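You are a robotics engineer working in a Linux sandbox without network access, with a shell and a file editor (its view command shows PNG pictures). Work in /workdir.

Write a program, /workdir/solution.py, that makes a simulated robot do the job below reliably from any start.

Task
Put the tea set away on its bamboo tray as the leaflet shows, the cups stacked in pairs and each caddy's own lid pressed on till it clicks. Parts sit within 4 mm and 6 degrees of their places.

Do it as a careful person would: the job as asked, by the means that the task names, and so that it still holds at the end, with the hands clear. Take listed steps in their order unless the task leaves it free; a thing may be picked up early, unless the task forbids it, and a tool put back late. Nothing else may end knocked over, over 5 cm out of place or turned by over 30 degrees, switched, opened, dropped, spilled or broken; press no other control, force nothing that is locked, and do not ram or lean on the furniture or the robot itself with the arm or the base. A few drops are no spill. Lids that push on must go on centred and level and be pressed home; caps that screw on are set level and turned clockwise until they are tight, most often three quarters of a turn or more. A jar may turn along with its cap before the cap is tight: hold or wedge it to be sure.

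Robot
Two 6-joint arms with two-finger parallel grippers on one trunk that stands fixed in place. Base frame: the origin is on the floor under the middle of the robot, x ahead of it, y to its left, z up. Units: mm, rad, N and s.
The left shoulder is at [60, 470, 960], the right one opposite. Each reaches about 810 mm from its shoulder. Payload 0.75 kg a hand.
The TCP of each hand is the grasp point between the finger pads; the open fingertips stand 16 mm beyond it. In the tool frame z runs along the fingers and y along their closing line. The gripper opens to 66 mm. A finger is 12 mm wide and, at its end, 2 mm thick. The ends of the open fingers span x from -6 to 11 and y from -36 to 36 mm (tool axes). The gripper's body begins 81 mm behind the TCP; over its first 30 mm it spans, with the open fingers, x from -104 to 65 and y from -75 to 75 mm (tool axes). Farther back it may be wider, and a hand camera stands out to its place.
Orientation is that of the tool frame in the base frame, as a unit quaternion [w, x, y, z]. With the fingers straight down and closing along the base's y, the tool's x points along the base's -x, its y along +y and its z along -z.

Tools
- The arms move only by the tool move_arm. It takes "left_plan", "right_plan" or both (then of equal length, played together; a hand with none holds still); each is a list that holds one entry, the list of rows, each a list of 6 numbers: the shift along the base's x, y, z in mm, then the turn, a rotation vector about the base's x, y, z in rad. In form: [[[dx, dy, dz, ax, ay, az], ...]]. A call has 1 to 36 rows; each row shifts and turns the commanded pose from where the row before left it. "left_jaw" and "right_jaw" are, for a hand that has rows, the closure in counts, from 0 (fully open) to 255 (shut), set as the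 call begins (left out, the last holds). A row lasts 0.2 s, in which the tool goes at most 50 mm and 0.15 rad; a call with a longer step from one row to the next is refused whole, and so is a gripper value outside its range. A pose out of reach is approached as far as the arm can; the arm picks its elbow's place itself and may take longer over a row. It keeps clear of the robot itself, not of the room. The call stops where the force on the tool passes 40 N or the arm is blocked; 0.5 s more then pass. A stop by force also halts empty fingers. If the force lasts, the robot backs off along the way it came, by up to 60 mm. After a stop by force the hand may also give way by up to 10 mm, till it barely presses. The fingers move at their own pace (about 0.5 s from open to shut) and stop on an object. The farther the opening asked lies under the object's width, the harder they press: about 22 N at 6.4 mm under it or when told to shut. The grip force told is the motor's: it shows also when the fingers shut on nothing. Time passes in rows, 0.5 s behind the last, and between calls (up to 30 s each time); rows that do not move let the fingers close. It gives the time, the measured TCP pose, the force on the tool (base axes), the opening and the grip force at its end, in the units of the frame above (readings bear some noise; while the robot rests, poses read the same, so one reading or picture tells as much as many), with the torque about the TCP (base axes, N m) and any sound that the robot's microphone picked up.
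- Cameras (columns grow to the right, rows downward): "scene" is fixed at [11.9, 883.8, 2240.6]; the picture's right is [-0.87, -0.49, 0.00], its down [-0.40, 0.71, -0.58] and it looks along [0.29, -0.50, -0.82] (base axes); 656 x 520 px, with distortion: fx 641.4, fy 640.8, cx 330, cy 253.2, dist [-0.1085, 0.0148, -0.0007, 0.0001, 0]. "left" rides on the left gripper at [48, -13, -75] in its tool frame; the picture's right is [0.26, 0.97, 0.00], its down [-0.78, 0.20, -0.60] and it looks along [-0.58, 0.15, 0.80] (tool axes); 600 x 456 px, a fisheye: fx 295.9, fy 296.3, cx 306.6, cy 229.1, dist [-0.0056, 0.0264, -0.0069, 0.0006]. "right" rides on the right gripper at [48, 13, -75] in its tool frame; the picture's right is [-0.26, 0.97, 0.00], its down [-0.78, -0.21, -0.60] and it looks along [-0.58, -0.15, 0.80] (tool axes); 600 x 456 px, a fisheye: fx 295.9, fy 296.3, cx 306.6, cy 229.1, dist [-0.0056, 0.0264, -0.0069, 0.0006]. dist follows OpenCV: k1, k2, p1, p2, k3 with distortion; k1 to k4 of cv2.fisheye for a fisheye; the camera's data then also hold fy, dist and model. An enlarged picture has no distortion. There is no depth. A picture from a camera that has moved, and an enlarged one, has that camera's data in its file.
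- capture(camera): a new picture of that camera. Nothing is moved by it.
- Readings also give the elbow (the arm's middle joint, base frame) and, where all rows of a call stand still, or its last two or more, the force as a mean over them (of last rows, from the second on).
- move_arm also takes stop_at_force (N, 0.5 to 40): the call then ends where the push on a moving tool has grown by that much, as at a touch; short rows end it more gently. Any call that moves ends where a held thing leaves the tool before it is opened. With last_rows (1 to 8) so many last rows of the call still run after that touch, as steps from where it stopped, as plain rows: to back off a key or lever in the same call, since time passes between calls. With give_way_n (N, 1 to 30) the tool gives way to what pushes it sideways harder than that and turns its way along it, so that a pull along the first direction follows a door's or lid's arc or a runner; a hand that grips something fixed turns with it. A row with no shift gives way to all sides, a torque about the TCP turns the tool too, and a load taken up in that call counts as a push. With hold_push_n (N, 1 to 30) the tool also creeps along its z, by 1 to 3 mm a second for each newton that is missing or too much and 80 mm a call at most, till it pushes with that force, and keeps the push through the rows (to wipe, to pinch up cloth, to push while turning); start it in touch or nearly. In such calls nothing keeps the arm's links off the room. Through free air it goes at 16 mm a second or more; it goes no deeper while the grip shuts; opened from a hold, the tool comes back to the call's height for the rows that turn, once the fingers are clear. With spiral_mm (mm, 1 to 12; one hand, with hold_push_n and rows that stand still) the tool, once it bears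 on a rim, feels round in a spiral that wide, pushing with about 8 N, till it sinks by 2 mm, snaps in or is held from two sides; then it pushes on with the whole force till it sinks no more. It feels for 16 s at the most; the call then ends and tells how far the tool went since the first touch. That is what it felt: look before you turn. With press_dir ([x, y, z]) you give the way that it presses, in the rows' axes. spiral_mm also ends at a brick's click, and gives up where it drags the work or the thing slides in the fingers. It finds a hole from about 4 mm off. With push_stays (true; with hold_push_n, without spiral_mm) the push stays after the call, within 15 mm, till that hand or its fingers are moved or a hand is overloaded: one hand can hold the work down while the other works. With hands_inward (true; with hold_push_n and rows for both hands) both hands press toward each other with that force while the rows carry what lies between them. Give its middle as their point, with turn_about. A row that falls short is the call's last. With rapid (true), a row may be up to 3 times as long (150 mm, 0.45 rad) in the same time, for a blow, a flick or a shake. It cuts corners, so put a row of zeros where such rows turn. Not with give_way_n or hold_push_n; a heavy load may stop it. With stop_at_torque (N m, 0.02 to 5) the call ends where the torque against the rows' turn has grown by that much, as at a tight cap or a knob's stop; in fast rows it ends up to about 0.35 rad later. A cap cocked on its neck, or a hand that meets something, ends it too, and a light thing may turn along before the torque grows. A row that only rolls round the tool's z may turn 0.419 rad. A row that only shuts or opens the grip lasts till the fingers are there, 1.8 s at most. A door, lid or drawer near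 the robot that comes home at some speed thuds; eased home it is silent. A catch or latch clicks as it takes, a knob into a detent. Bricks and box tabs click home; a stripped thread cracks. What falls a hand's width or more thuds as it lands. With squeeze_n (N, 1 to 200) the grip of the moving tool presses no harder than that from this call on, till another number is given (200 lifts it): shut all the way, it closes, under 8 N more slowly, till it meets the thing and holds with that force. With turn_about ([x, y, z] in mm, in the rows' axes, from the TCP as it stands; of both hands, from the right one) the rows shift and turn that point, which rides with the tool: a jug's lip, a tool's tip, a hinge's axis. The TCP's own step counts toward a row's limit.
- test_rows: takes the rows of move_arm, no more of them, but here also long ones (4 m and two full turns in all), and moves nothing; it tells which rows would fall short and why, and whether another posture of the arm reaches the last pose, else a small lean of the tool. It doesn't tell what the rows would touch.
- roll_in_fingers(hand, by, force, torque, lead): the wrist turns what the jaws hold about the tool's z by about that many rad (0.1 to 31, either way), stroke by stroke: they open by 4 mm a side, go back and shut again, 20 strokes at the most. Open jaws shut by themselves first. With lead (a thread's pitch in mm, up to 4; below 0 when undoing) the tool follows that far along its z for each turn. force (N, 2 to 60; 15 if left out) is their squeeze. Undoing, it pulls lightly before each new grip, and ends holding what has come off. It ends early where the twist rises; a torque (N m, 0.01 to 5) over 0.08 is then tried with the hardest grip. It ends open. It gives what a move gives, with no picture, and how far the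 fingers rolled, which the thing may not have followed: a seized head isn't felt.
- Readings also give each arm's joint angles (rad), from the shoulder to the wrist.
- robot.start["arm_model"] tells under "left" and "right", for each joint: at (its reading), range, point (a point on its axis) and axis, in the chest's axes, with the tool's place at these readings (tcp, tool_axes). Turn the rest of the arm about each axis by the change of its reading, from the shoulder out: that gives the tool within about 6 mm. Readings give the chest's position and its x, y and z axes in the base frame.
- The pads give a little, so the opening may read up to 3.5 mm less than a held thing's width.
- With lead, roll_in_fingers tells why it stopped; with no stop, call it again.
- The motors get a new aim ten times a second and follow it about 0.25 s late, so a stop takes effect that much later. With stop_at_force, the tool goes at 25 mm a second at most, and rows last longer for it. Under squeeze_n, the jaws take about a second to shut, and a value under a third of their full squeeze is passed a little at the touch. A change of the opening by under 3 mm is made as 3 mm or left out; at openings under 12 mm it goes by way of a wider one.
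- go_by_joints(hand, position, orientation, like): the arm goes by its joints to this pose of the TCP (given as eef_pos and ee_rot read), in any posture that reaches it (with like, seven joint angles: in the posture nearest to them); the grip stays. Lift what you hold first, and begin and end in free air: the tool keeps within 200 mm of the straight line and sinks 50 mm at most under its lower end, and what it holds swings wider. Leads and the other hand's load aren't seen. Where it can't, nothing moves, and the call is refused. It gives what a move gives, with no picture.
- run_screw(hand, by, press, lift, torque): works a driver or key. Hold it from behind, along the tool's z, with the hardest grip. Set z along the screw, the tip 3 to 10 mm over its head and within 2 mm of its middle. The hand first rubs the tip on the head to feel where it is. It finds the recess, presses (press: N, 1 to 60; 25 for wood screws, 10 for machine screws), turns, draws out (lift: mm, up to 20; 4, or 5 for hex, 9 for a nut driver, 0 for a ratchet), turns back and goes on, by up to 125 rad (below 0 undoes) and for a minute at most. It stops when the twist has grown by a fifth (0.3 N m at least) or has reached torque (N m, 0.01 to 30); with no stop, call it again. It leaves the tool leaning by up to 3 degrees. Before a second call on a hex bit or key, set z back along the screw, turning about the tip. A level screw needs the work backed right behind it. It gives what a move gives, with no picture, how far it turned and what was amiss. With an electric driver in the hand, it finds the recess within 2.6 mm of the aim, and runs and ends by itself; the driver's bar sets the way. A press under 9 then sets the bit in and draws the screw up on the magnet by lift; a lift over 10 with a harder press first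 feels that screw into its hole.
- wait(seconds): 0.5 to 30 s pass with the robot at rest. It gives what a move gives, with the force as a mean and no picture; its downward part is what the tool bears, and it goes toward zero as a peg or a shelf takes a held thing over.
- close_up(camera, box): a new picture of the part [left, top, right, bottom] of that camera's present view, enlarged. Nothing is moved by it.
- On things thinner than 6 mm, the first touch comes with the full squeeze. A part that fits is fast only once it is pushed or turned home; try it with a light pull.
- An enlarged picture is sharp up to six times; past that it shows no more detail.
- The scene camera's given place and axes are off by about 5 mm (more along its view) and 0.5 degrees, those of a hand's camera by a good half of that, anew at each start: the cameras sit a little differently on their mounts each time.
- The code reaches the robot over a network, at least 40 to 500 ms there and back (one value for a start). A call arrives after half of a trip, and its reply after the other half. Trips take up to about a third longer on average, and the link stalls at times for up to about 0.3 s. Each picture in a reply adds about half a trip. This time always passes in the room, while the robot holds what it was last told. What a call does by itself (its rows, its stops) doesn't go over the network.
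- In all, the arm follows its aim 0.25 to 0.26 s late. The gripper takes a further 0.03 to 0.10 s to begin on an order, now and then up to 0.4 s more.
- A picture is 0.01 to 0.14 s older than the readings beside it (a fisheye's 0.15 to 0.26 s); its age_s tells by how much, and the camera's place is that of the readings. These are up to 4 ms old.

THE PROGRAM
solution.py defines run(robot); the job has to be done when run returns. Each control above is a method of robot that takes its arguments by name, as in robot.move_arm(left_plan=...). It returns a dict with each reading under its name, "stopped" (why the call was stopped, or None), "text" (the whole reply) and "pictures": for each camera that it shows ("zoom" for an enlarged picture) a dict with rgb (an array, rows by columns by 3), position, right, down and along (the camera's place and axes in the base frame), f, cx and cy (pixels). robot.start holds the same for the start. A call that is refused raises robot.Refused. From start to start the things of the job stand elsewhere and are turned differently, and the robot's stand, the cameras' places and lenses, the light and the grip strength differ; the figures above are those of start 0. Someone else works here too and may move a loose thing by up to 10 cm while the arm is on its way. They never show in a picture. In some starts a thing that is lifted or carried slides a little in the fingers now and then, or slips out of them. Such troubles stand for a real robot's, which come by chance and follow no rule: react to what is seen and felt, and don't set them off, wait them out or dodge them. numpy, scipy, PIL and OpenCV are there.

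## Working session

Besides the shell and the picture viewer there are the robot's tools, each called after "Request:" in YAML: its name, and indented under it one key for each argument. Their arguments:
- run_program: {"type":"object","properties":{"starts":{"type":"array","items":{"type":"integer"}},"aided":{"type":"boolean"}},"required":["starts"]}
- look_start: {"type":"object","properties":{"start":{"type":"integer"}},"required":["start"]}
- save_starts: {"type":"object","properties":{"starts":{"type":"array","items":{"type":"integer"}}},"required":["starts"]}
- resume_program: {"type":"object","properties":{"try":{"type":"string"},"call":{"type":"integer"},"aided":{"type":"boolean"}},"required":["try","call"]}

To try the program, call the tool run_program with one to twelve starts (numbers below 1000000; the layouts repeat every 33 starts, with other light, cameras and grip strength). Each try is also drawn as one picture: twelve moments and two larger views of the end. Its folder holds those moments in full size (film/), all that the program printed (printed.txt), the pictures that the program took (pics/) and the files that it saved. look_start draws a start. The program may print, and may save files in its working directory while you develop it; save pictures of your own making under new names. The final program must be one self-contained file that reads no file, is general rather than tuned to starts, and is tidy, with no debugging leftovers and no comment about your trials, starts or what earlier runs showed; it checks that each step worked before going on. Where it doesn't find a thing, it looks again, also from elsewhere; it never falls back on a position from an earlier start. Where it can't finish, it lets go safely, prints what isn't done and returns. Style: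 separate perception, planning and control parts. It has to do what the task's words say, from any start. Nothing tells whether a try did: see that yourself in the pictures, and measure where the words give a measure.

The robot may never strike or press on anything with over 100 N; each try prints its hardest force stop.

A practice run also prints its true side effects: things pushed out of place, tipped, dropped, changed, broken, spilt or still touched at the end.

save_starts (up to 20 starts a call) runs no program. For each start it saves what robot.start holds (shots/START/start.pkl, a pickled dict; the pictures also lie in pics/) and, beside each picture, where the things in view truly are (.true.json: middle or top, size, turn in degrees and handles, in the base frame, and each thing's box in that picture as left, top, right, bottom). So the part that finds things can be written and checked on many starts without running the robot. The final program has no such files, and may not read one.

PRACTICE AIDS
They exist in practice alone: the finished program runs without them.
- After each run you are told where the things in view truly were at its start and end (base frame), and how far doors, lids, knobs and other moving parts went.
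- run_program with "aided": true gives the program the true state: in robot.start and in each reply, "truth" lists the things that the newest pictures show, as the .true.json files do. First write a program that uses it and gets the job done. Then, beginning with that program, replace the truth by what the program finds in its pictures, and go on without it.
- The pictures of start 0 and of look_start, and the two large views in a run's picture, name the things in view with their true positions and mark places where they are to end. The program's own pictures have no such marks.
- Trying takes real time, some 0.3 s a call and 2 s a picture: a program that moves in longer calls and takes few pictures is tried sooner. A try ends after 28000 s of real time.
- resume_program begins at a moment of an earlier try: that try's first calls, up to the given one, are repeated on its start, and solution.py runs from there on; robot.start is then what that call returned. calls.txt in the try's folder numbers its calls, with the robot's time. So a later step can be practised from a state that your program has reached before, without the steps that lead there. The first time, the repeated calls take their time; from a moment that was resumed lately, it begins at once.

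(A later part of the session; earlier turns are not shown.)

```bash
cd /workdir && cat src/50_task.py
```

```text
class GivenUp(Exception):
    """The job cannot go on."""


class Mishap(Exception):
    """Something is not where or how it should be."""


def note(*values):
    pass


MOST_MISHAPS = 16
PRESS_FORCES = (6, 10, 14, 18, 22, 26, 30, 34)
STRANGE = 500       # so many square mm of something unknown beside a part or a free spot call for a new look


class Job:
    def __init__(self, robot):
        self.arms = {hand: Arm(robot, hand) for hand in HANDS}
        self.models = {hand: arm.model for hand, arm in self.arms.items()}
        self.calibration = Calibration(self.models)
        self.random = np.random.default_rng(0)
        self.world = World()
        self.doubted = set()    # the parts beside which something unknown was seen

    # Getting about

    def travel(self, arm, end, **options):
        """Moves the hand, and the part that it holds, over everything to a pose."""
        balls = np.vstack([hand_balls(arm.hand, WIDEST), *([part_balls(arm.load)] if arm.load else [])])
        obstacles = Obstacles([]) if self.world.tray is None else self.world.obstacles()
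        arm.move(plan_route(arm.model, arm.tool, end, balls, obstacles), 35 if arm.load else 45, **options)

    def park(self, arm):
        if np.linalg.norm(arm.parked_pose()[:3, 3] - arm.tool[:3, 3]) > 40:
            self.travel(arm, arm.parked_pose(), opening=WIDEST)

    def take(self, hand):
        """The arm of this hand, with the other one out of its way."""
        self.park(self.arms[HANDS[hand == "left"]])
        return self.arms[hand]

    # Taking stock

    def sight_tray(self, picture):
        """Adds the picture to the calibration if it shows the tray well."""
        calibration, hand = self.calibration, picture.model.hand
        if hand in [sighting[0] for sighting in calibration.sightings]:
            doubt = 2 * calibration.doubt(hand, picture.q) + spread(2, 0.6 * DEG)
            fit = fit_pose(picture, [Body(TRAY, calibration.tray)], [], doubt)
        else:
            fit = find_tray(picture, self.world)
        if fit.support > 0.72 and fit.count > 200:
            calibration.add(picture, fit)
            picture.place()
            return True
        return False

    def calibrate(self, hand):
        """Looks over one side of the table and calibrates that arm on the tray. Returns the pictures."""
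        arm, pictures, sightings = self.take(hand), [], 0
        for random in (None, self.random, self.random):
            for tool in lookouts(hand, random) if not sightings else ():
                arm.move([tool], 45)
                pictures.append(arm.look())
                sightings += self.sight_tray(pictures[-1])
        if not sightings:
            raise GivenUp("the tray was not found")
        for _ in range(7):
            tool = telling_view(self.calibration, pictures[-1], self.random)
            if tool is not None:
                arm.move([tool], 45)
                pictures.append(arm.look())
                self.sight_tray(pictures[-1])
        return pictures

    def look_around(self, everywhere):
        """Pictures of the tray from both hands, and of the whole table if asked."""
        pictures = []
        for hand in sorted(HANDS, key=lambda hand: -self.arms[hand].tool[0, 3]):
            arm = self.take(hand)
            for tool in tray_views(arm.model, self.world.tray, self.random) + lookouts(hand, self.random) * everywhere:
                self.travel(arm, tool, opening=WIDEST)
                pictures.append(arm.look())
        return pictures

    def review_tray(self, everywhere):
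        """Finds the tray and what is seated on it anew. Returns the pictures."""
        world = self.world
        for _ in range(3):
            pictures = self.look_around(everywhere)
            aligned = align_on_tray(pictures, world)
            if len(aligned) > 1:
                review_seats(aligned, world)
                return pictures
            fit = max((find_tray(picture, world) for picture in pictures), key=lambda fit: fit.support * (fit.count > 200))
            if fit.support > 0.42:
                world.tray = levelled(fit.pose)
        raise GivenUp("the tray was not found again")

    def take_stock(self):
        """Finds the tray, the loose parts and the clutter, and looks again from elsewhere while parts are missing."""
        world = self.world
        if world.tray is None:
            pictures = [picture for hand in HANDS[::-1] for picture in self.calibrate(hand)]
            for picture in pictures:
                picture.place()
            world.tray = self.calibration.tray
        else:
            pictures = self.review_tray(everywhere=True)
        for again in (True, True, False):
            wanted = [name for name in PARTS if name not in world.seated]
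            world.loose, world.taken = find_parts(pictures, wanted, world.on_tray()), []
            world.clutter = Clutter(pictures, world.bodies())
            world.clicked -= set(world.loose)
            note("stock", pictures, world.bodies(), [name for name in wanted if name not in world.loose])
            if len(world.loose) == len(wanted) or not again:
                break
            pictures += self.review_tray(everywhere=True)

    # Looking closely

    def locate(self, arm, body, doubt):
        """The loose part as a new picture shows it."""
        picture, others = arm.look(), self.world.bodies(body.name)
        fit = fit_loose(picture, body, others, doubt)
        found = body.at(fit.pose if tilt_of(body.pose) > 2 * DEG else levelled(fit.pose, fit.pose[2, 3]))
        strange = strange_area(picture, found.position, 70, [found, *others], self.world.clutter)
        note("locate", picture, [body.at(fit.pose)], others, fit, difference(found.pose, body.pose), strange)
        if fit.support < 0.36:
            raise Mishap(f"the {body.name} is not where it was")
        if strange > STRANGE and body.name not in self.doubted:
            self.doubted.add(body.name)
            raise Mishap(f"something new stands beside the {body.name}")
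        return found

    def check_load(self, arm, picture):
        """Measures how the held part sits in the fingers. Returns by how much it has moved there."""
        if not arm.holds():
            raise Mishap(f"the {arm.load.name} is not in the fingers")
        load, fit = arm.load, fit_held(picture, arm.load, self.world.bodies())
        note("in hand", picture, [load.at(fit.pose)], self.world.bodies(), fit, difference(fit.pose, picture.tool @ load.pose))
        if fit.support < 0.28:
            raise Mishap(f"the {load.name} has shifted in the fingers")
        arm.load = load.at(inverse(picture.tool) @ fit.pose)
        return np.linalg.norm(difference(arm.load.pose, load.pose) * [1, 1, 1, 20, 20, 20])

    def check_tray(self, arm, picture):
        """The tray's pose as this picture has it."""
        world = self.world
        others = [*world.loose.values(), *([arm.load.at(picture.tool @ arm.load.pose)] if arm.load else [])]
        doubt = 2 * self.calibration.doubt(arm.hand, picture.q) + spread((1.5, 1.5, 0.3), (0.001, 0.001, 0.01))
        fit = fit_pose(picture, world.on_tray(), others, doubt)
        note("tray", picture, world.on_tray(fit.pose), others, fit, difference(fit.pose, world.tray))
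        if fit.support < 0.3:
            raise Mishap("the tray is not where it was")
        world.tray = levelled(fit.pose)
        return fit.pose

    def check_base(self, arm, picture, tray, name):
        """Measures where the mouth of a seated part is; it has some play in its seat."""
        world, mouth = self.world, UP * PARTS[name].height
        others = [body for body in world.on_tray(tray) if body.name != name] + [arm.load.at(picture.tool @ arm.load.pose)]
        fit = fit_pose(picture, [Body(PARTS[name], tray @ world.seated[name], name)], others,
                       spread((1, 1, 0.2), (0.003, 0.003, 1e-4)))
        shift = (apply(inverse(tray) @ fit.pose, mouth) - apply(world.seated[name], mouth)) * [1, 1, 0]
        note("base", picture, [Body(PARTS[name], fit.pose, name)], others, fit, shift.round(1))
        if fit.support > 0.35 and fit.count > 40:
            world.seated[name] = make_pose(shift) @ world.seated[name]

    def check_seat(self, arm, name):
        """Whether a new picture shows the part in its seat. Its place is noted either way."""
        world, picture = self.world, arm.look()
        tray, seat = self.check_tray(arm, picture), world.seat(name)
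        others = [body for body in world.on_tray(tray) if body.name != name]
        fit = fit_seated(picture, Body(PARTS[name], tray @ world.seated.pop(name), name), others)
        found = inverse(tray) @ fit.pose
        note("seated", picture, [Body(PARTS[name], fit.pose, name)], others, fit, difference(found, seat), tilt_of(found) / DEG)
        if fit.support < 0.33:
            raise Mishap(f"the {name} does not show in its seat")
        if name in world.clicked or sits_right(name, found, seat):
            world.seated[name] = levelled(found, seat[2, 3])
        else:
            world.loose[name] = Body(PARTS[name], fit.pose, name)
        return name in world.seated

    # Handling

    def pick(self, name, transfer):
        """Grasps a part and lifts it. Returns whether it is held as the transfer was planned."""
        arm, planned = self.take(transfer.hand), self.world.loose[name]
        shape = planned.shape

        def grasp(body, height):
            return lifted(body.pose @ transfer.grasp, height)

        over = top_of(planned) - apply(grasp(planned, 0), FINGERTIP)[2] + 8
        self.travel(arm, grasp(planned, over + 35), opening=shape.grip[2])
        self.world.loose[name] = body = self.locate(arm, planned, 5)
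        change = difference(body.pose, planned.pose)
        if np.hypot(*change[:2]) > 8 or abs(change[5]) > 8 * DEG:
            return False
        arm.move([grasp(body, over)], 15)
        arm.settle(grasp(body, over), aside=1.2, height=3)
        body = self.locate(arm, body, 2)
        arm.move([grasp(body, 2)], 8)
        arm.settle(grasp(body, 0), aside=1.0, height=1.0)
        note("grasp", arm, difference(arm.tool, grasp(body, 0)))
        arm.grip(body)
        note("closed", arm.opening, arm.reply[arm.hand + "_grasp_force"])
        del self.world.loose[name]
        if not arm.holds():
            raise Mishap(f"the fingers did not close on the {name}")
        arm.rise(25 if body.position[2] < TABLE_Z + 5 else 40)
        if self.check_load(arm, arm.look()) > 7:
            self.set_aside(arm)
        return arm.load is not None

    def lower(self, arm, goal, allowed):
        """Lowers the held part to the goal, bearing down lightly if it stays short. Returns by how much it does."""
        def short():
            return difference(arm.tool @ arm.load.pose, goal)[2]

        arm.move([lifted(goal @ inverse(arm.load.pose), -0.5)], 5, free=False)
        note("lowered", arm, difference(arm.tool @ arm.load.pose, goal))
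        for force in (2, 4, 6):
            if short() > allowed:
                arm.bear_down(force, apply(arm.tool, arm.load.position), arm.q)
                note("borne", arm, force, difference(arm.tool @ arm.load.pose, goal))
        arm.relax()
        return short()

    def let_go(self, arm):
        """Opens the fingers and lifts them clear of the part."""
        body, arm.load = arm.load.at(arm.tool @ arm.load.pose), None
        arm.set_opening(body.shape.grip[1] + RELEASE)
        arm.rise(max(top_of(body) - apply(arm.tool, FINGERTIP)[2], 0) + 25)

    def put_down(self, arm, goal, careful=True):
        """Sets the held part on the table. Returns False if the spot turns out not to be free."""
        world = self.world
        if np.linalg.norm(difference(goal, arm.tool @ arm.load.pose) * [1, 1, 0, 0, 0, 60]) > 15:
            self.travel(arm, lifted(goal @ inverse(arm.load.pose), 65))
            picture = arm.look()
            known = [arm.load.at(picture.tool @ arm.load.pose), *world.bodies()]
            strange = strange_area(picture, goal[:3, 3], 50, known, world.clutter)
            note("spot", picture, known[:1], known[1:], strange)
            if strange > STRANGE and len(world.taken) < 3:
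                world.taken.append(Body(STRANGER, goal))
                return False
            if careful:
                self.check_load(arm, picture)
        arm.move([lifted(goal @ inverse(arm.load.pose), 12)], 12)
        if careful:
            self.check_load(arm, arm.look())
        self.lower(arm, lifted(goal, -0.5), 2.5)
        body = arm.load.at(levelled(arm.tool @ arm.load.pose))
        self.let_go(arm)
        if careful:
            world.loose[body.name] = self.locate(arm, body, 2)
        return True

    def set_aside(self, arm, careful=True):
        """Sets the held part down on the nearest free spot."""
        while arm.load:
            goal = plan_set_down(arm.model, arm.load, arm.tool, self.world.obstacles())
            note("aside", arm.load.name, None if goal is None else goal[:3, 3].round())
            if goal is None:
                raise GivenUp(f"there is no room to set the {arm.load.name} down")
            self.put_down(arm, goal, careful)

    def aim(self, arm, turn):
        """The pose at which the held part belongs, from a picture that shows it together with its seat."""
        picture, base = arm.look(), SEATS[arm.load.name].base
        self.check_load(arm, picture)
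        tray = self.check_tray(arm, picture)
        if base:
            self.check_base(arm, picture, tray, base)
        goal = tray @ self.world.seat(arm.load.name) @ turn
        if arm.model.leeway(goal @ inverse(arm.load.pose)) < -0.04:
            raise Mishap(f"the {arm.load.name} has shifted too far to reach its seat")
        return goal

    def insert(self, arm, turn):
        """Lowers the held part into its seat; where it meets the rim or sticks, lifts it and aims anew."""
        name, seat = arm.load.name, SEATS[arm.load.name]
        for attempt in range(9):
            goal = self.aim(arm, turn)
            aside = 1.0 * (attempt > 3) * np.array([np.cos(2.4 * attempt), np.sin(2.4 * attempt), 0])
            mouth = make_pose(aside + seat.depth * UP) @ goal
            gap = 3 if attempt else 12
            arm.move([lifted(mouth @ inverse(arm.load.pose), gap + 1)], 6)
            arm.settle(lifted(mouth, gap), arm.load.pose, 0.5 if attempt else 1.0, 1.5 if attempt else 2.5)
            miss = difference(arm.tool @ arm.load.pose, lifted(mouth, gap))
            note("hover", arm, miss)
            if miss[2] > 5:
                raise Mishap(f"something is in the way of the {name}")
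            if attempt:
                arm.move([lifted(mouth @ inverse(arm.load.pose), -6)], 3, free=False)
                miss = difference(arm.tool @ arm.load.pose, mouth)
                note("entered", arm, miss)
                if miss[2] < -2.5 and self.lower(arm, goal, 2.5 + seat.pressed) < 4.5 + seat.pressed:
                    return
                arm.move([lifted(mouth @ inverse(arm.load.pose), 14)], 5, free=False)
        raise Mishap(f"the {name} does not go into its seat")

    def put_in(self, arm, goal):
        """Sets the held part in its seat and checks that it sits there."""
        name, seat = arm.load.name, SEATS[arm.load.name]
        turn = upright(0, 0, 0, (yaw_of(goal) - yaw_of(self.world.tray @ self.world.seat(name))) * (not seat.shape.directed))
        self.travel(arm, lifted(goal @ inverse(arm.load.pose), seat.depth + 30))
        arm.heard = ""
        self.insert(arm, turn)
        self.let_go(arm)
        self.world.seated[name] = self.world.seat(name) @ turn
        if seat.pressed and "snap" in arm.heard:
            self.world.clicked.add(name)
        self.check_seat(arm, name)

    def press(self, name):
        """Presses on the middle of a lid with the shut fingertips, harder and harder, till it clicks."""
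        world = self.world
        hand, tool = pressing_pose(self.models, apply(world.tray @ world.seated[name], UP * PARTS[name].height))
        if hand is None:
            raise GivenUp(f"no hand can press the {name}")
        arm, tip = self.take(hand), make_pose(FINGERTIP)
        self.travel(arm, lifted(tool, 30), opening=50)
        if not self.check_seat(arm, name):
            return
        top = apply(self.check_tray(arm, arm.look()) @ world.seated[name], UP * PARTS[name].height)
        touch = make_pose(top, tool[:3, :3])
        arm.move([lifted(touch @ inverse(tip), 9)], 5, opening=0)
        arm.settle(lifted(touch, 8), tip, 1.0)
        arm.move([lifted(touch @ inverse(tip), -2)], 3, free=False)
        rest, point, arm.heard = arm.q, apply(arm.tool, FINGERTIP), ""
        for force in PRESS_FORCES:
            arm.bear_down(force, point, rest)
            gone = apply(arm.tool, FINGERTIP) - top
            note("press", arm, force, gone.round(1), arm.reply[hand + "_wrist_force"])
            if "snap" in arm.heard or np.hypot(*gone[:2]) > 8:
                break
        if "snap" in arm.heard:
            world.clicked.add(name)
        arm.relax()
        arm.rise(35)
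        arm.set_opening(50)
        self.check_seat(arm, name)

    # The job

    def carry_out(self, name, transfer):
        note("plan", name, transfer)
        if transfer.hand is None:
            raise GivenUp(f"no hand can bring the {name} to its place")
        arm = self.arms[transfer.hand]
        if not self.pick(name, transfer):
            return
        if transfer.goal[2, 3] > TABLE_Z + 5:
            self.put_in(arm, transfer.goal)
        elif not self.put_down(arm, transfer.goal):
            self.set_aside(arm)

    def make_room(self):
        """Moves the parts that no hand would get at once the tray fills up."""
        for _ in range(4):
            name, transfer = plan_rescue(self.models, self.world)
            if name is None:
                return
            self.carry_out(name, transfer)

    def put_away(self, name):
        world = self.world
        for _ in range(8):
            if name not in world.seated:
                if all(body.shape is not PARTS[name] for body in world.loose.values()):
                    raise GivenUp(f"the {name} was not found")
                self.carry_out(name, choose_transfer(self.models, world, name))
            elif world.undone([name]):
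                self.press(name)
            if not world.undone([name]):
                return
        raise GivenUp(f"the {name} could not be seated")

    def free_hands(self):
        """Sets down what is still held, opens the fingers and raises the hands."""
        for arm in self.arms.values():
            if arm.tool[2, 3] < TABLE_Z + 150 or arm.load:
                arm.relax()
                if arm.load and not arm.holds():
                    shape, arm.load = arm.load.shape, None
                    arm.set_opening(max(shape.grip[2], arm.opening))
                arm.rise(45)
                self.set_aside(arm, careful=False)

    def work(self):
        for mishaps in range(MOST_MISHAPS):
            try:
                if mishaps:
                    self.free_hands()
                self.take_stock()
                self.make_room()
                for step in STEPS:
                    for name in step_order(self.models, self.world, self.world.undone(step)):
                        self.put_away(name)
                self.review_tray(everywhere=False)
                if not self.world.undone():
                    return
            except (Mishap, Stopped) as trouble:
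                print(f"Taking stock again: {trouble}")
                note("mishap", str(trouble))
        raise GivenUp("too much went wrong")

    def withdraw(self):
        """Leaves nothing in the fingers and takes both hands out of the way."""
        for _ in range(3):
            try:
                self.free_hands()
                for arm in self.arms.values():
                    self.park(arm)
                return
            except (Mishap, Stopped, GivenUp) as trouble:
                print(f"While withdrawing: {trouble}")


def run(robot):
    job = Job(robot)
    try:
        job.work()
    except (GivenUp, robot.Refused) as reason:
        print(f"Giving up: {reason}")
    job.withdraw()
    undone = job.world.undone()
    print(f"Not done: {', '.join(undone)}" if undone else "The tea set is put away.")
```

```bash
cd /workdir && cat src/15_kin.py src/20_vision.py src/25_find.py
```

```text
# -------------------------------------------------------------------- arms
# Joints are counted the same way on both arms: waist, shoulder, elbow, forearm roll, wrist pitch, wrist roll.

HANDS = ("left", "right")
SHOULDER = {"left": np.array([60.0, 470.0, 960.0]), "right": np.array([60.0, -470.0, 960.0])}
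UPPER_ARM, UPPER_ARM_BEND, FOREARM, WRIST = 305.8, 0.196, 300.0, 199.7


def about(axis, angle):
    """Rotations about the axis with this index, by one angle or an array of them."""
    first, second = (axis + 1) % 3, (axis + 2) % 3
    matrix = np.zeros((*np.shape(angle), 3, 3))
    matrix[..., axis, axis] = 1
    matrix[..., first, first] = matrix[..., second, second] = np.cos(angle)
    matrix[..., second, first], matrix[..., first, second] = np.sin(angle), -np.sin(angle)
    return matrix


def about_y(angle):
    return about(1, angle)


def about_z(angle):
    return about(2, angle)


def hand_axes(heading, lean):
    """Tool axes with a level closing line and the fingers leaning from straight down toward the heading."""
    return about_z(heading) @ about_y(np.pi - lean)


def arm_chain(hand, q):
    """The tool pose, and a point on each joint's axis with that axis."""
    waist = about_z(q[0])
    elbow = SHOULDER[hand] + UPPER_ARM * (waist @ about_y(q[1] + UPPER_ARM_BEND))[:, 2]
    forearm = waist @ about_y(q[1] + q[2]) @ about_z(q[3])
    wrist = elbow + FOREARM * forearm[:, 2]
    axes = forearm @ about_y(q[4]) @ about_z(q[5])
    points = np.array([SHOULDER[hand], SHOULDER[hand], elbow, wrist, wrist, wrist])
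    directions = np.array([UP, waist[:, 1], waist[:, 1], forearm[:, 2], forearm[:, 1], axes[:, 2]])
    return make_pose(wrist + WRIST * axes[:, 2], axes), points, directions


def tool_at(hand, q):
    return arm_chain(hand, q)[0]


def joint_motions(hand, q, point):
    """The pose step at a point on the tool for a unit turn of each joint: 6 by 6."""
    _, points, directions = arm_chain(hand, q)
    return np.c_[np.cross(directions, point - points), directions].T


def droop(hand, q):
    """How far the arm's weight draws each joint from its command."""
    tool, points, directions = arm_chain(hand, q)
    weights = np.array([points[2], points[3], points[3] + 100 * tool[:3, 2] + 22 * tool[:3, 0]])
    levers = np.einsum("jwi,ji->jw", np.cross(weights - points[:, None], -UP), directions)
    return (levers * [[0, 0, 0], [60, 18, 0], [0, 3, 17], [0, 0, 12], [0, 0, 77], [0, 0, 0]]).sum(1) * 1e-6


def joints_for(hand, tool):
    """Joints, elbow up, that give a tool pose or an array of them; out of reach they stretch toward it."""
    x, y, z = np.moveaxis(tool[..., :3, 3] - WRIST * tool[..., :3, 2] - SHOULDER[hand], -1, 0)
    span = np.minimum(np.sqrt(x * x + y * y + z * z), UPPER_ARM + FOREARM - 1e-3)
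    at_shoulder = np.arccos(np.clip((UPPER_ARM ** 2 + span ** 2 - FOREARM ** 2) / (2 * UPPER_ARM * span), -1, 1))
    at_elbow = np.arccos(np.clip((span ** 2 - UPPER_ARM ** 2 - FOREARM ** 2) / (2 * UPPER_ARM * FOREARM), -1, 1))
    waist, shoulder = np.arctan2(y, x), np.arctan2(np.hypot(x, y), z) - at_shoulder - UPPER_ARM_BEND
    elbow = at_elbow + UPPER_ARM_BEND
    rest = about_y(-shoulder - elbow) @ about_z(-waist) @ tool[..., :3, :3]
    return np.stack([waist, shoulder, elbow, np.arctan2(rest[..., 1, 2], rest[..., 0, 2]),
                     np.arccos(np.clip(rest[..., 2, 2], -1, 1)), np.arctan2(rest[..., 2, 1], -rest[..., 2, 0])], -1)


class ArmModel:
    """How an arm truly stands at given joint readings.

    Its values are the joints' offsets, the shift and tilt of its stand, and those of the camera on its mount.
    """
    SPREAD = np.repeat([0.05, 0.05, 6.0, 0.007, 3.5, 0.006], 3)

    def __init__(self, hand, mount):
        self.hand, self.told_mount = hand, mount
        self.set(np.zeros(18))

    def set(self, values):
        self.values, self.offsets = values, values[:6]
        self.stand = nudged(make_pose(SHOULDER[self.hand]), values[6:12]) @ make_pose(-SHOULDER[self.hand])
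        self.mount = nudged(self.told_mount, values[12:])

    def tool(self, q):
        return self.stand @ tool_at(self.hand, q + self.offsets)

    def camera(self, q):
        return self.tool(q) @ self.mount

    def joints(self, tool):
        return joints_for(self.hand, inverse(self.stand) @ tool) - self.offsets

    def leeway(self, tool):
        """By how much the joints keep clear of their stops, of full stretch and of a straight wrist; negative if not."""
        q = self.joints(tool)
        low = [-2.0, -1.5, UPPER_ARM_BEND + max(0.22, 0.2 - self.offsets[2]), -1.7, 0.14, -2.85]
        return (np.minimum(q - low, [2.0, 1.205, 2.8, 1.7, 2.1, 2.85] - q) * [1, 1.5, 0.5, 1, 0.5, 1]).min(-1)

    def camera_gradient(self, q):
        """How the camera's pose changes with the values: 6 by 18."""
        tool = self.tool(q)
        eye = apply(tool, self.mount[:3, 3])
        return np.hstack([joint_motions(self.hand, q + self.offsets, eye), carried(eye - SHOULDER[self.hand]),
                          np.kron(np.eye(2), tool[:3, :3])])
# -------------------------------------------------------------- perception

def sample(image, pixels):
    """Bilinear samples at an array of pixel positions."""
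    flat = pixels.reshape(-1, 2).astype(np.float32)
    padded = np.vstack([flat, np.zeros((1024 - len(flat) % 1024, 2), np.float32)]).reshape(-1, 1024, 2)
    values = cv2.remap(image, padded, None, cv2.INTER_LINEAR, borderMode=cv2.BORDER_REPLICATE)
    return values.reshape(-1, *image.shape[2:])[:len(flat)].reshape(*pixels.shape[:-1], *image.shape[2:])


def balance(rgb):
    """The gains that set a picture's brightness and colour cast so that the cloth has the colour CLOTH."""
    colours = cv2.GaussianBlur(np.float32(rgb), (0, 0), 1.5)[::4, ::4].reshape(-1, 3)
    red, green, blue = colours.T
    cloth = (green > 45) & (green > 1.1 * red) & (green > 1.08 * blue) & (green < 1.6 * red)
    return np.float32(CLOTH / np.median(colours[cloth], axis=0) if cloth.sum() > 300 else 1)


class Picture:
    """A picture of a hand's fisheye camera, with the arm's joints and the grip's opening when it was taken."""

    def __init__(self, data, model, q, opening):
        self.rgb, self.gains = data["rgb"], balance(data["rgb"])
        self.size = np.array(self.rgb.shape[1::-1])
        self.focal = np.array([data["f"], data["fy"]])
        self.centre = np.array([data["cx"], data["cy"]])
        self.distortion = [*data["dist"][::-1], 1]
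        self.model, self.q, self.opening = model, q, opening
        self.place()

    def place(self, pose=None):
        """Puts the camera at a pose, or else where the arm's model has it."""
        self.pose = self.model.camera(self.q) if pose is None else pose
        self.eye = self.pose[:3, 3]
        self.tool = self.pose @ inverse(self.model.mount)
        self.fingers = finger_bodies(self.tool, self.opening)

    @functools.lru_cache(maxsize=8)
    def blurred(self, sigma):
        return cv2.GaussianBlur(self.rgb * self.gains, (0, 0), sigma)

    def _radius(self, angle):
        return angle * np.polyval(self.distortion, angle ** 2)

    def project(self, points):
        local = (points - self.eye) @ self.pose[:3, :3]
        off_axis = np.maximum(np.hypot(local[..., 0], local[..., 1]), 1e-9)
        scale = self._radius(np.minimum(np.arctan2(off_axis, local[..., 2]), 1.6)) / off_axis
        return local[..., :2] * scale[..., None] * self.focal + self.centre

    def rays(self, pixels):
        plane = (pixels - self.centre) / self.focal
        angles = np.linspace(0, 1.4, 700)
        angle = np.interp(np.linalg.norm(plane, axis=-1), self._radius(angles), angles)[..., None]
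        return np.concatenate([unit(plane) * np.sin(angle), np.cos(angle)], -1) @ self.pose[:3, :3].T

    def shows(self, pixels):
        u, v = pixels[..., 0], pixels[..., 1]
        return ((u > 4) & (u < self.size[0] - 5) & (v > 4) & (v < 0.88 * self.size[1])
                & (np.hypot(u - self.centre[0], v - self.centre[1]) < 1.04 * self.focal[0]))

    def gradient(self, points):
        """How the pixels of points change with their position: points by 2 by 3."""
        return np.stack([(self.project(points + d) - self.project(points - d)) / 0.1 for d in np.eye(3) * 0.05], -1)

    def pixels_per_mm(self, point):
        return self.focal[0] / np.linalg.norm(point - self.eye)

    def look_at(self, points, behind=(), sigma=0.7):
        """The colours at points, and whether they are in view past the fingers and the bodies given."""
        coarse = np.mgrid[:self.size[1]:4, :self.size[0]:4][::-1].transpose(1, 2, 0)
        owner = trace([*self.fingers, *behind], self.eye, self.rays(coarse).reshape(-1, 3))[1]
        covered = cv2.dilate(np.float32(owner >= 0).reshape(coarse.shape[:2]), np.ones((3, 3)))
        pixels = self.project(points)
        return sample(self.blurred(sigma), pixels), self.shows(pixels) & (sample(covered, pixels / 4) < 0.3)


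def trace(bodies, eye, rays):
    """Depth, body index, face and colour that the rays meet; the cloth has the index -1."""
    depth, owner, face = np.full(len(rays), np.inf), np.full(len(rays), -1), np.zeros(len(rays), int)
    colour = np.tile(np.array(CLOTH, float), (len(rays), 1))
    for index, body in enumerate(bodies):
        half = body.shape.height / 2
        middle = apply(body.pose, UP * half) - eye
        near = np.flatnonzero(middle @ middle - (rays @ middle) ** 2 < (body.shape.reach + 1) ** 2 + half ** 2)
        for number, (solid, pose) in enumerate(body.shape.solids if len(near) else ()):
            pose = body.pose @ pose
            d, f, c = solid.trace(apply(inverse(pose), eye), rays[near] @ pose[:3, :3])
            closer = d < depth[near]
            hit = near[closer]
            depth[hit], owner[hit], face[hit], colour[hit] = d[closer], index, f[closer] + 100 * number, c[closer]
    return depth, owner, face, colour


@dataclass
class Edges:
    """Points on edges that should show, with the edges' directions and the colour step across each."""
    points: np.ndarray
    tangents: np.ndarray
    contrast: np.ndarray

    def __len__(self):
        return len(self.points)

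    def __getitem__(self, which):
        return Edges(self.points[which], self.tangents[which], self.contrast[which])

    def moved(self, motion):
        return Edges(apply(motion, self.points), self.tangents @ motion[:3, :3].T, self.contrast)

    def in_picture(self, picture):
        """Their pixels and normals."""
        pixels = picture.project(self.points)
        along = unit(picture.project(self.points + 0.05 * self.tangents) - pixels)
        return pixels, along[:, ::-1] * [1, -1]

    def response(self, steps):
        """Colour steps (points by any by 3) measured against the expected ones, in grey levels."""
        signed = np.einsum("n...c,nc->n...", steps, unit(np.nan_to_num(self.contrast)))
        shiny = np.isnan(self.contrast[:, 0])
        signed[shiny] = np.linalg.norm(steps[shiny], axis=-1) - 5
        return signed

    def strength(self):
        """The response at which an edge counts as clearly there."""
        return np.clip(0.25 * np.nan_to_num(np.linalg.norm(self.contrast, axis=1), nan=90), 9, 25)


def joined(many):
    return Edges(*(np.vstack([getattr(edges, name) for edges in many]) for name in ("points", "tangents", "contrast")))


def body_edges(picture, body, others, spacing):
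    step = max(0.8, spacing / picture.pixels_per_mm(body.position))
    found = []
    for solid, pose in body.shape.solids:
        points, tangents = solid.curves(apply(inverse(body.pose @ pose), picture.eye), step)
        found.append(Edges(points, tangents, np.zeros_like(points)).moved(body.pose @ pose))
    edges = joined(found)
    edges = edges[picture.shows(picture.project(edges.points))]
    if not len(edges):
        return edges
    pixels, normals = edges.in_picture(picture)
    offsets = np.array([-2.5, -0.15, 0.15, 2.5])[:, None, None]
    rays = picture.rays(pixels + offsets * normals).reshape(-1, 3)
    traced = trace([body, *picture.fingers, *others], picture.eye, rays)
    depth, owner, face, colour = (t.reshape(4, len(edges), *t.shape[1:]) for t in traced)
    distance = np.linalg.norm(edges.points - picture.eye, axis=1)
    on_body = ((owner[1:3] == 0) & (np.abs(depth[1:3] - distance) < 4)).any(0)
    edges.contrast = colour[2] - colour[1]
    faint = ((owner[1] == owner[2]) & (face[1] == face[2])) | (np.linalg.norm(edges.contrast, axis=1) < 20)
    on_finger = (owner == 1) | (owner == 2)
    edges.contrast[on_finger[1:3].any(0)] = np.nan
    edges = edges[on_body & ~faint & ~(on_finger & (depth < distance)).any(0)]
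    if body.shape.lip:
        own = edges.moved(inverse(body.pose))
        points = body.shape.drawn_out(own.points)
        tangents = unit(body.shape.drawn_out(own.points + 0.05 * own.tangents) - points)
        edges = Edges(points, tangents, own.contrast).moved(body.pose)
    return edges


def visible_edges(picture, bodies, others, spacing=4.0):
    return joined([body_edges(picture, body, [b for b in [*bodies, *others] if b is not body], spacing)
                   for body in bodies])


def edge_scores(picture, edges, pixels, normals, sigma):
    """Per edge point and trial, how well an edge shows there: -1 to 1. Pixels are points by trials by 2."""
    image, across = picture.blurred(sigma), 1.2 * max(sigma, 1.0) * normals[:, None]
    response = edges.response(sample(image, pixels + across) - sample(image, pixels - across))
    return np.tanh(response / (edges.strength()[:, None] * max(1.0, sigma ** 0.5))) * picture.shows(pixels)


def pose_gradient(picture, points, origin):
    """How the pixels of points change with a step of the pose that carries them: points by 2 by 6."""
    shift = picture.gradient(points)
    return np.concatenate([shift, np.cross((points - origin)[:, None], shift)], -1)


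def search(picture, edges, origin, covariance, trials=1200):
    """A few different pose steps about origin that lay the edges well on the picture's, from coarse to fine."""
    random = np.random.default_rng(1)
    edges = edges[random.permutation(len(edges))[:160]]
    pixels, normals = edges.in_picture(picture)
    root = np.linalg.cholesky(covariance + 1e-12 * np.eye(6))
    motion = pose_gradient(picture, edges.points, origin) @ root
    gains, modes = np.linalg.eigh(np.einsum("nia,nib->ab", motion, motion) / len(motion))
    gains = np.sqrt(np.maximum(gains, 1e-12))
    best, width = np.zeros((1, 6)), np.ones(6)
    for sigma in (5.0, 3.0, 1.8, 1.0):
        if sigma > 1.0 and sigma > 0.4 * gains.max():
            continue
        steps = best[random.integers(len(best), size=trials)] + (random.normal(size=(trials, 6)) * width) @ modes.T
        steps[:len(best)] = best
        moved = pixels[:, None] + (motion @ steps.T).transpose(0, 2, 1)
        score = edge_scores(picture, edges, moved, normals, sigma).mean(0) - 0.004 * (steps ** 2).sum(1)
        best = []
        for _ in range(12):
            best.append(steps[score.argmax()])
            score[np.linalg.norm((steps - best[-1]) @ modes * gains, axis=1) < 0.9 * sigma] -= 2
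        best, width = np.array(best), np.minimum(0.7 * sigma / gains, 0.6)
    return best[:4] @ root.T


def nearest_edges(picture, edges, pixels, normals, window):
    """For each point the offset along its normal to the likeliest edge, and how clear that is (0 to 1)."""
    offsets = np.arange(-window - 1.5, window + 1.51, 0.5)
    colours = sample(picture.blurred(0.7), pixels[:, None] + offsets[:, None] * normals[:, None])
    response, offsets = edges.response(colours[:, 4:] - colours[:, :-4]), offsets[2:-2]
    left, middle, right = response[:, :-2], response[:, 1:-1], response[:, 2:]
    clear = np.where((middle >= left) & (middle > right), np.maximum(middle, 0) / edges.strength()[:, None], 0)
    pick = (np.sqrt(clear) * np.exp(-0.7 * (offsets[1:-1] / window) ** 2)).argmax(1)
    row = np.arange(len(pick))
    left, middle, right, clear = left[row, pick], middle[row, pick], right[row, pick], clear[row, pick]
    fine = 0.25 * (left - right) / np.minimum(left - 2 * middle + right, -1e-6)
    return offsets[1:-1][pick] + np.clip(fine, -0.25, 0.25), np.clip(2 * clear - 0.7, 0, 1)


@dataclass
class Fit:
    pose: np.ndarray
    covariance: np.ndarray
    support: float = 0.0    # the share of the expected edge points that were found
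    count: int = 0          # how many were expected


EDGE_NOISE = 1.2


def refine(picture, outline, pose, prior, belief, windows):
    """Draws an outline, given in its own frame, onto the nearest edges within ever narrower windows."""
    for window in windows:
        edges = outline.moved(pose)
        pixels, normals = edges.in_picture(picture)
        miss, clear = nearest_edges(picture, edges, pixels, normals, window)
        rows = np.einsum("ni,nij->nj", normals, pose_gradient(picture, edges.points, pose[:3, 3]))
        step, pull = np.zeros(6), belief @ difference(prior, pose)
        for scale in np.array([0.6, 0.4, 0.3, 0.3]) * window:
            trust = clear / (1 + ((miss - rows @ step) / scale) ** 2) ** 2 / EDGE_NOISE ** 2
            information = belief + (rows.T * trust) @ rows
            step = np.linalg.solve(information, pull + rows.T @ (trust * miss))
        pose = nudged(pose, step)
    return Fit(pose, np.linalg.inv(information), np.mean((np.abs(miss - rows @ step) < 1.1) * clear), len(edges))


def fit_pose(picture, bodies, others, covariance, wide=True):
    """Fits the pose of the first body to the picture's edges; the rest of the bodies move along with it."""
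    prior, belief = bodies[0].pose, np.linalg.inv(covariance + spread(0.01, 0.001))

    def worth(fit):
        step = difference(fit.pose, prior)
        return fit.support - 0.003 * step @ belief @ step

    fit = Fit(prior, covariance)
    for windows in ((4, 3, 2), (3, 2, 2)) if wide else ((4, 3), (2, 2)):
        moved = [body.at(fit.pose @ inverse(prior) @ body.pose) for body in bodies]
        edges, starts = visible_edges(picture, moved, others), [fit.pose]
        if len(edges) < 12:
            return Fit(prior, covariance)
        if wide and not fit.count:
            starts += [nudged(prior, step) for step in search(picture, edges, prior[:3, 3], covariance)]
        outline = edges.moved(inverse(fit.pose))
        fit = max((refine(picture, outline, start, prior, belief, windows) for start in starts), key=worth)
    return fit
class Grid:
    """Points on a level, a step apart; the first index runs along x and the second along y."""

    def __init__(self, low, high, step):
        self.low, self.step = np.array(low, float), step
        self.xy = np.stack(np.meshgrid(*(np.arange(a, b, step) for a, b in zip(low, high)), indexing="ij"), -1)
        self.shape = self.xy.shape[:2]

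    def at(self, z):
        return np.dstack([self.xy, np.full(self.shape, z)])

    def index(self, points):
        cell = np.round((points[..., :2] - self.low) / self.step).astype(int)
        return np.clip(cell[..., 0], 0, self.shape[0] - 1), np.clip(cell[..., 1], 0, self.shape[1] - 1)


WORKSPACE = (180, -560), (940, 720)


def correlate(image, kernel):
    return cv2.filter2D(np.float32(image), -1, np.float32(kernel), borderType=cv2.BORDER_CONSTANT)


def is_bamboo(colours):
    red, green, blue = np.moveaxis(colours, -1, 0)
    return (red > 1.08 * green) & (green > 1.25 * blue) & (green > 0.68 * red)


def is_cloth(colours):
    red, green, blue = np.moveaxis(colours, -1, 0)
    return (green > 1.17 * red) & (green > 1.15 * blue) & (green < 1.55 * red) & (green < 1.55 * blue) & (green > 30)


def guess_tray(picture):
    """The tray's rough pose, up to half a turn, from where the picture shows bamboo."""
    grid, window = Grid(*WORKSPACE, 6), Grid((-180, -180), (181, 181), 6)
    colours, seen = picture.look_at(grid.at(TABLE_Z + TRAY_TOP), sigma=1.8)
    bamboo = is_bamboo(colours) & seen
    best = (0, None)
    for yaw in np.arange(0, np.pi, 4 * DEG):
        beyond = (np.abs(window.xy @ about_z(yaw)[:2, :2]) - TRAY_HALF).max(-1)
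        inside, around = np.clip(0.5 - beyond / 16, 0, 1), beyond < 30
        score = correlate(bamboo, 2 * inside - around) - 0.5 * correlate(seen & ~bamboo, inside)
        if score.max() / inside.sum() > max(best[0], 0.15):
            best = (score.max() / inside.sum(), upright(*grid.xy.reshape(-1, 2)[score.argmax()], TABLE_Z, yaw))
    return best[1]


def find_tray(picture, world):
    """The fit of the tray, with what is seated on it, where nothing is known of its place."""
    guess, covariance = guess_tray(picture), spread((10, 10, 25), 4 * DEG)
    if guess is None:
        return Fit(None, covariance)
    fits = [fit_pose(picture, world.on_tray(guess @ upright(0, 0, 0, turn)), [], covariance) for turn in (0, np.pi)]
    fits += [fit_pose(picture, world.on_tray(fit.pose), [], covariance) for fit in fits]
    return max(fits, key=lambda fit: fit.support)


READING_NOISE = spread(0.3, 0.0012)


class Calibration:
    """Fits both arms' models and the tray's place to what the hands' cameras have seen of the tray."""

    def __init__(self, models):
        self.models, self.sightings, self.tray = models, [], None
        self.belief = np.diag(np.r_[ArmModel.SPREAD, ArmModel.SPREAD, 1e3, 1e3, 10] ** -2.0)
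        self.covariance = np.linalg.inv(self.belief)

    def gradient(self, hand, q):
        """How the tray's pose, as this camera would find it, strays with the unknowns: 6 by 39."""
        model, rows, first = self.models[hand], np.zeros((6, 39)), 18 * HANDS.index(hand)
        rows[:, first:first + 18] = -carried(self.tray[:3, 3] - model.camera(q)[:3, 3]) @ model.camera_gradient(q)
        rows[[0, 1, 5], [36, 37, 38]] = 1
        return rows

    def doubt(self, hand, q):
        """The covariance of the tray's pose in a picture yet to be taken."""
        rows = self.gradient(hand, q)
        return rows @ self.covariance @ rows.T + READING_NOISE

    def add(self, picture, fit):
        self.sightings.append((picture.model.hand, picture.q, inverse(picture.pose) @ fit.pose, fit.covariance))
        if self.tray is None:
            self.tray = levelled(fit.pose)
        for _ in range(5):
            information = self.belief.copy()
            pull = -self.belief @ np.r_[(*(self.models[hand].values for hand in HANDS), np.zeros(3))]
            for hand, q, seen, covariance in self.sightings:
                miss = difference(self.models[hand].camera(q) @ seen, self.tray)
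                rows, weight = self.gradient(hand, q), np.linalg.inv(covariance + READING_NOISE)
                weight /= np.sqrt(1 + miss @ weight @ miss / 12)
                information += rows.T @ weight @ rows
                pull += rows.T @ weight @ miss
            self.covariance = np.linalg.inv(information)
            step = self.covariance @ pull
            for hand, change in zip(HANDS, step[:36].reshape(2, 18)):
                self.models[hand].set(self.models[hand].values + change)
            self.tray = nudged(self.tray, np.r_[step[36:38], 0, 0, 0, step[38]])
```

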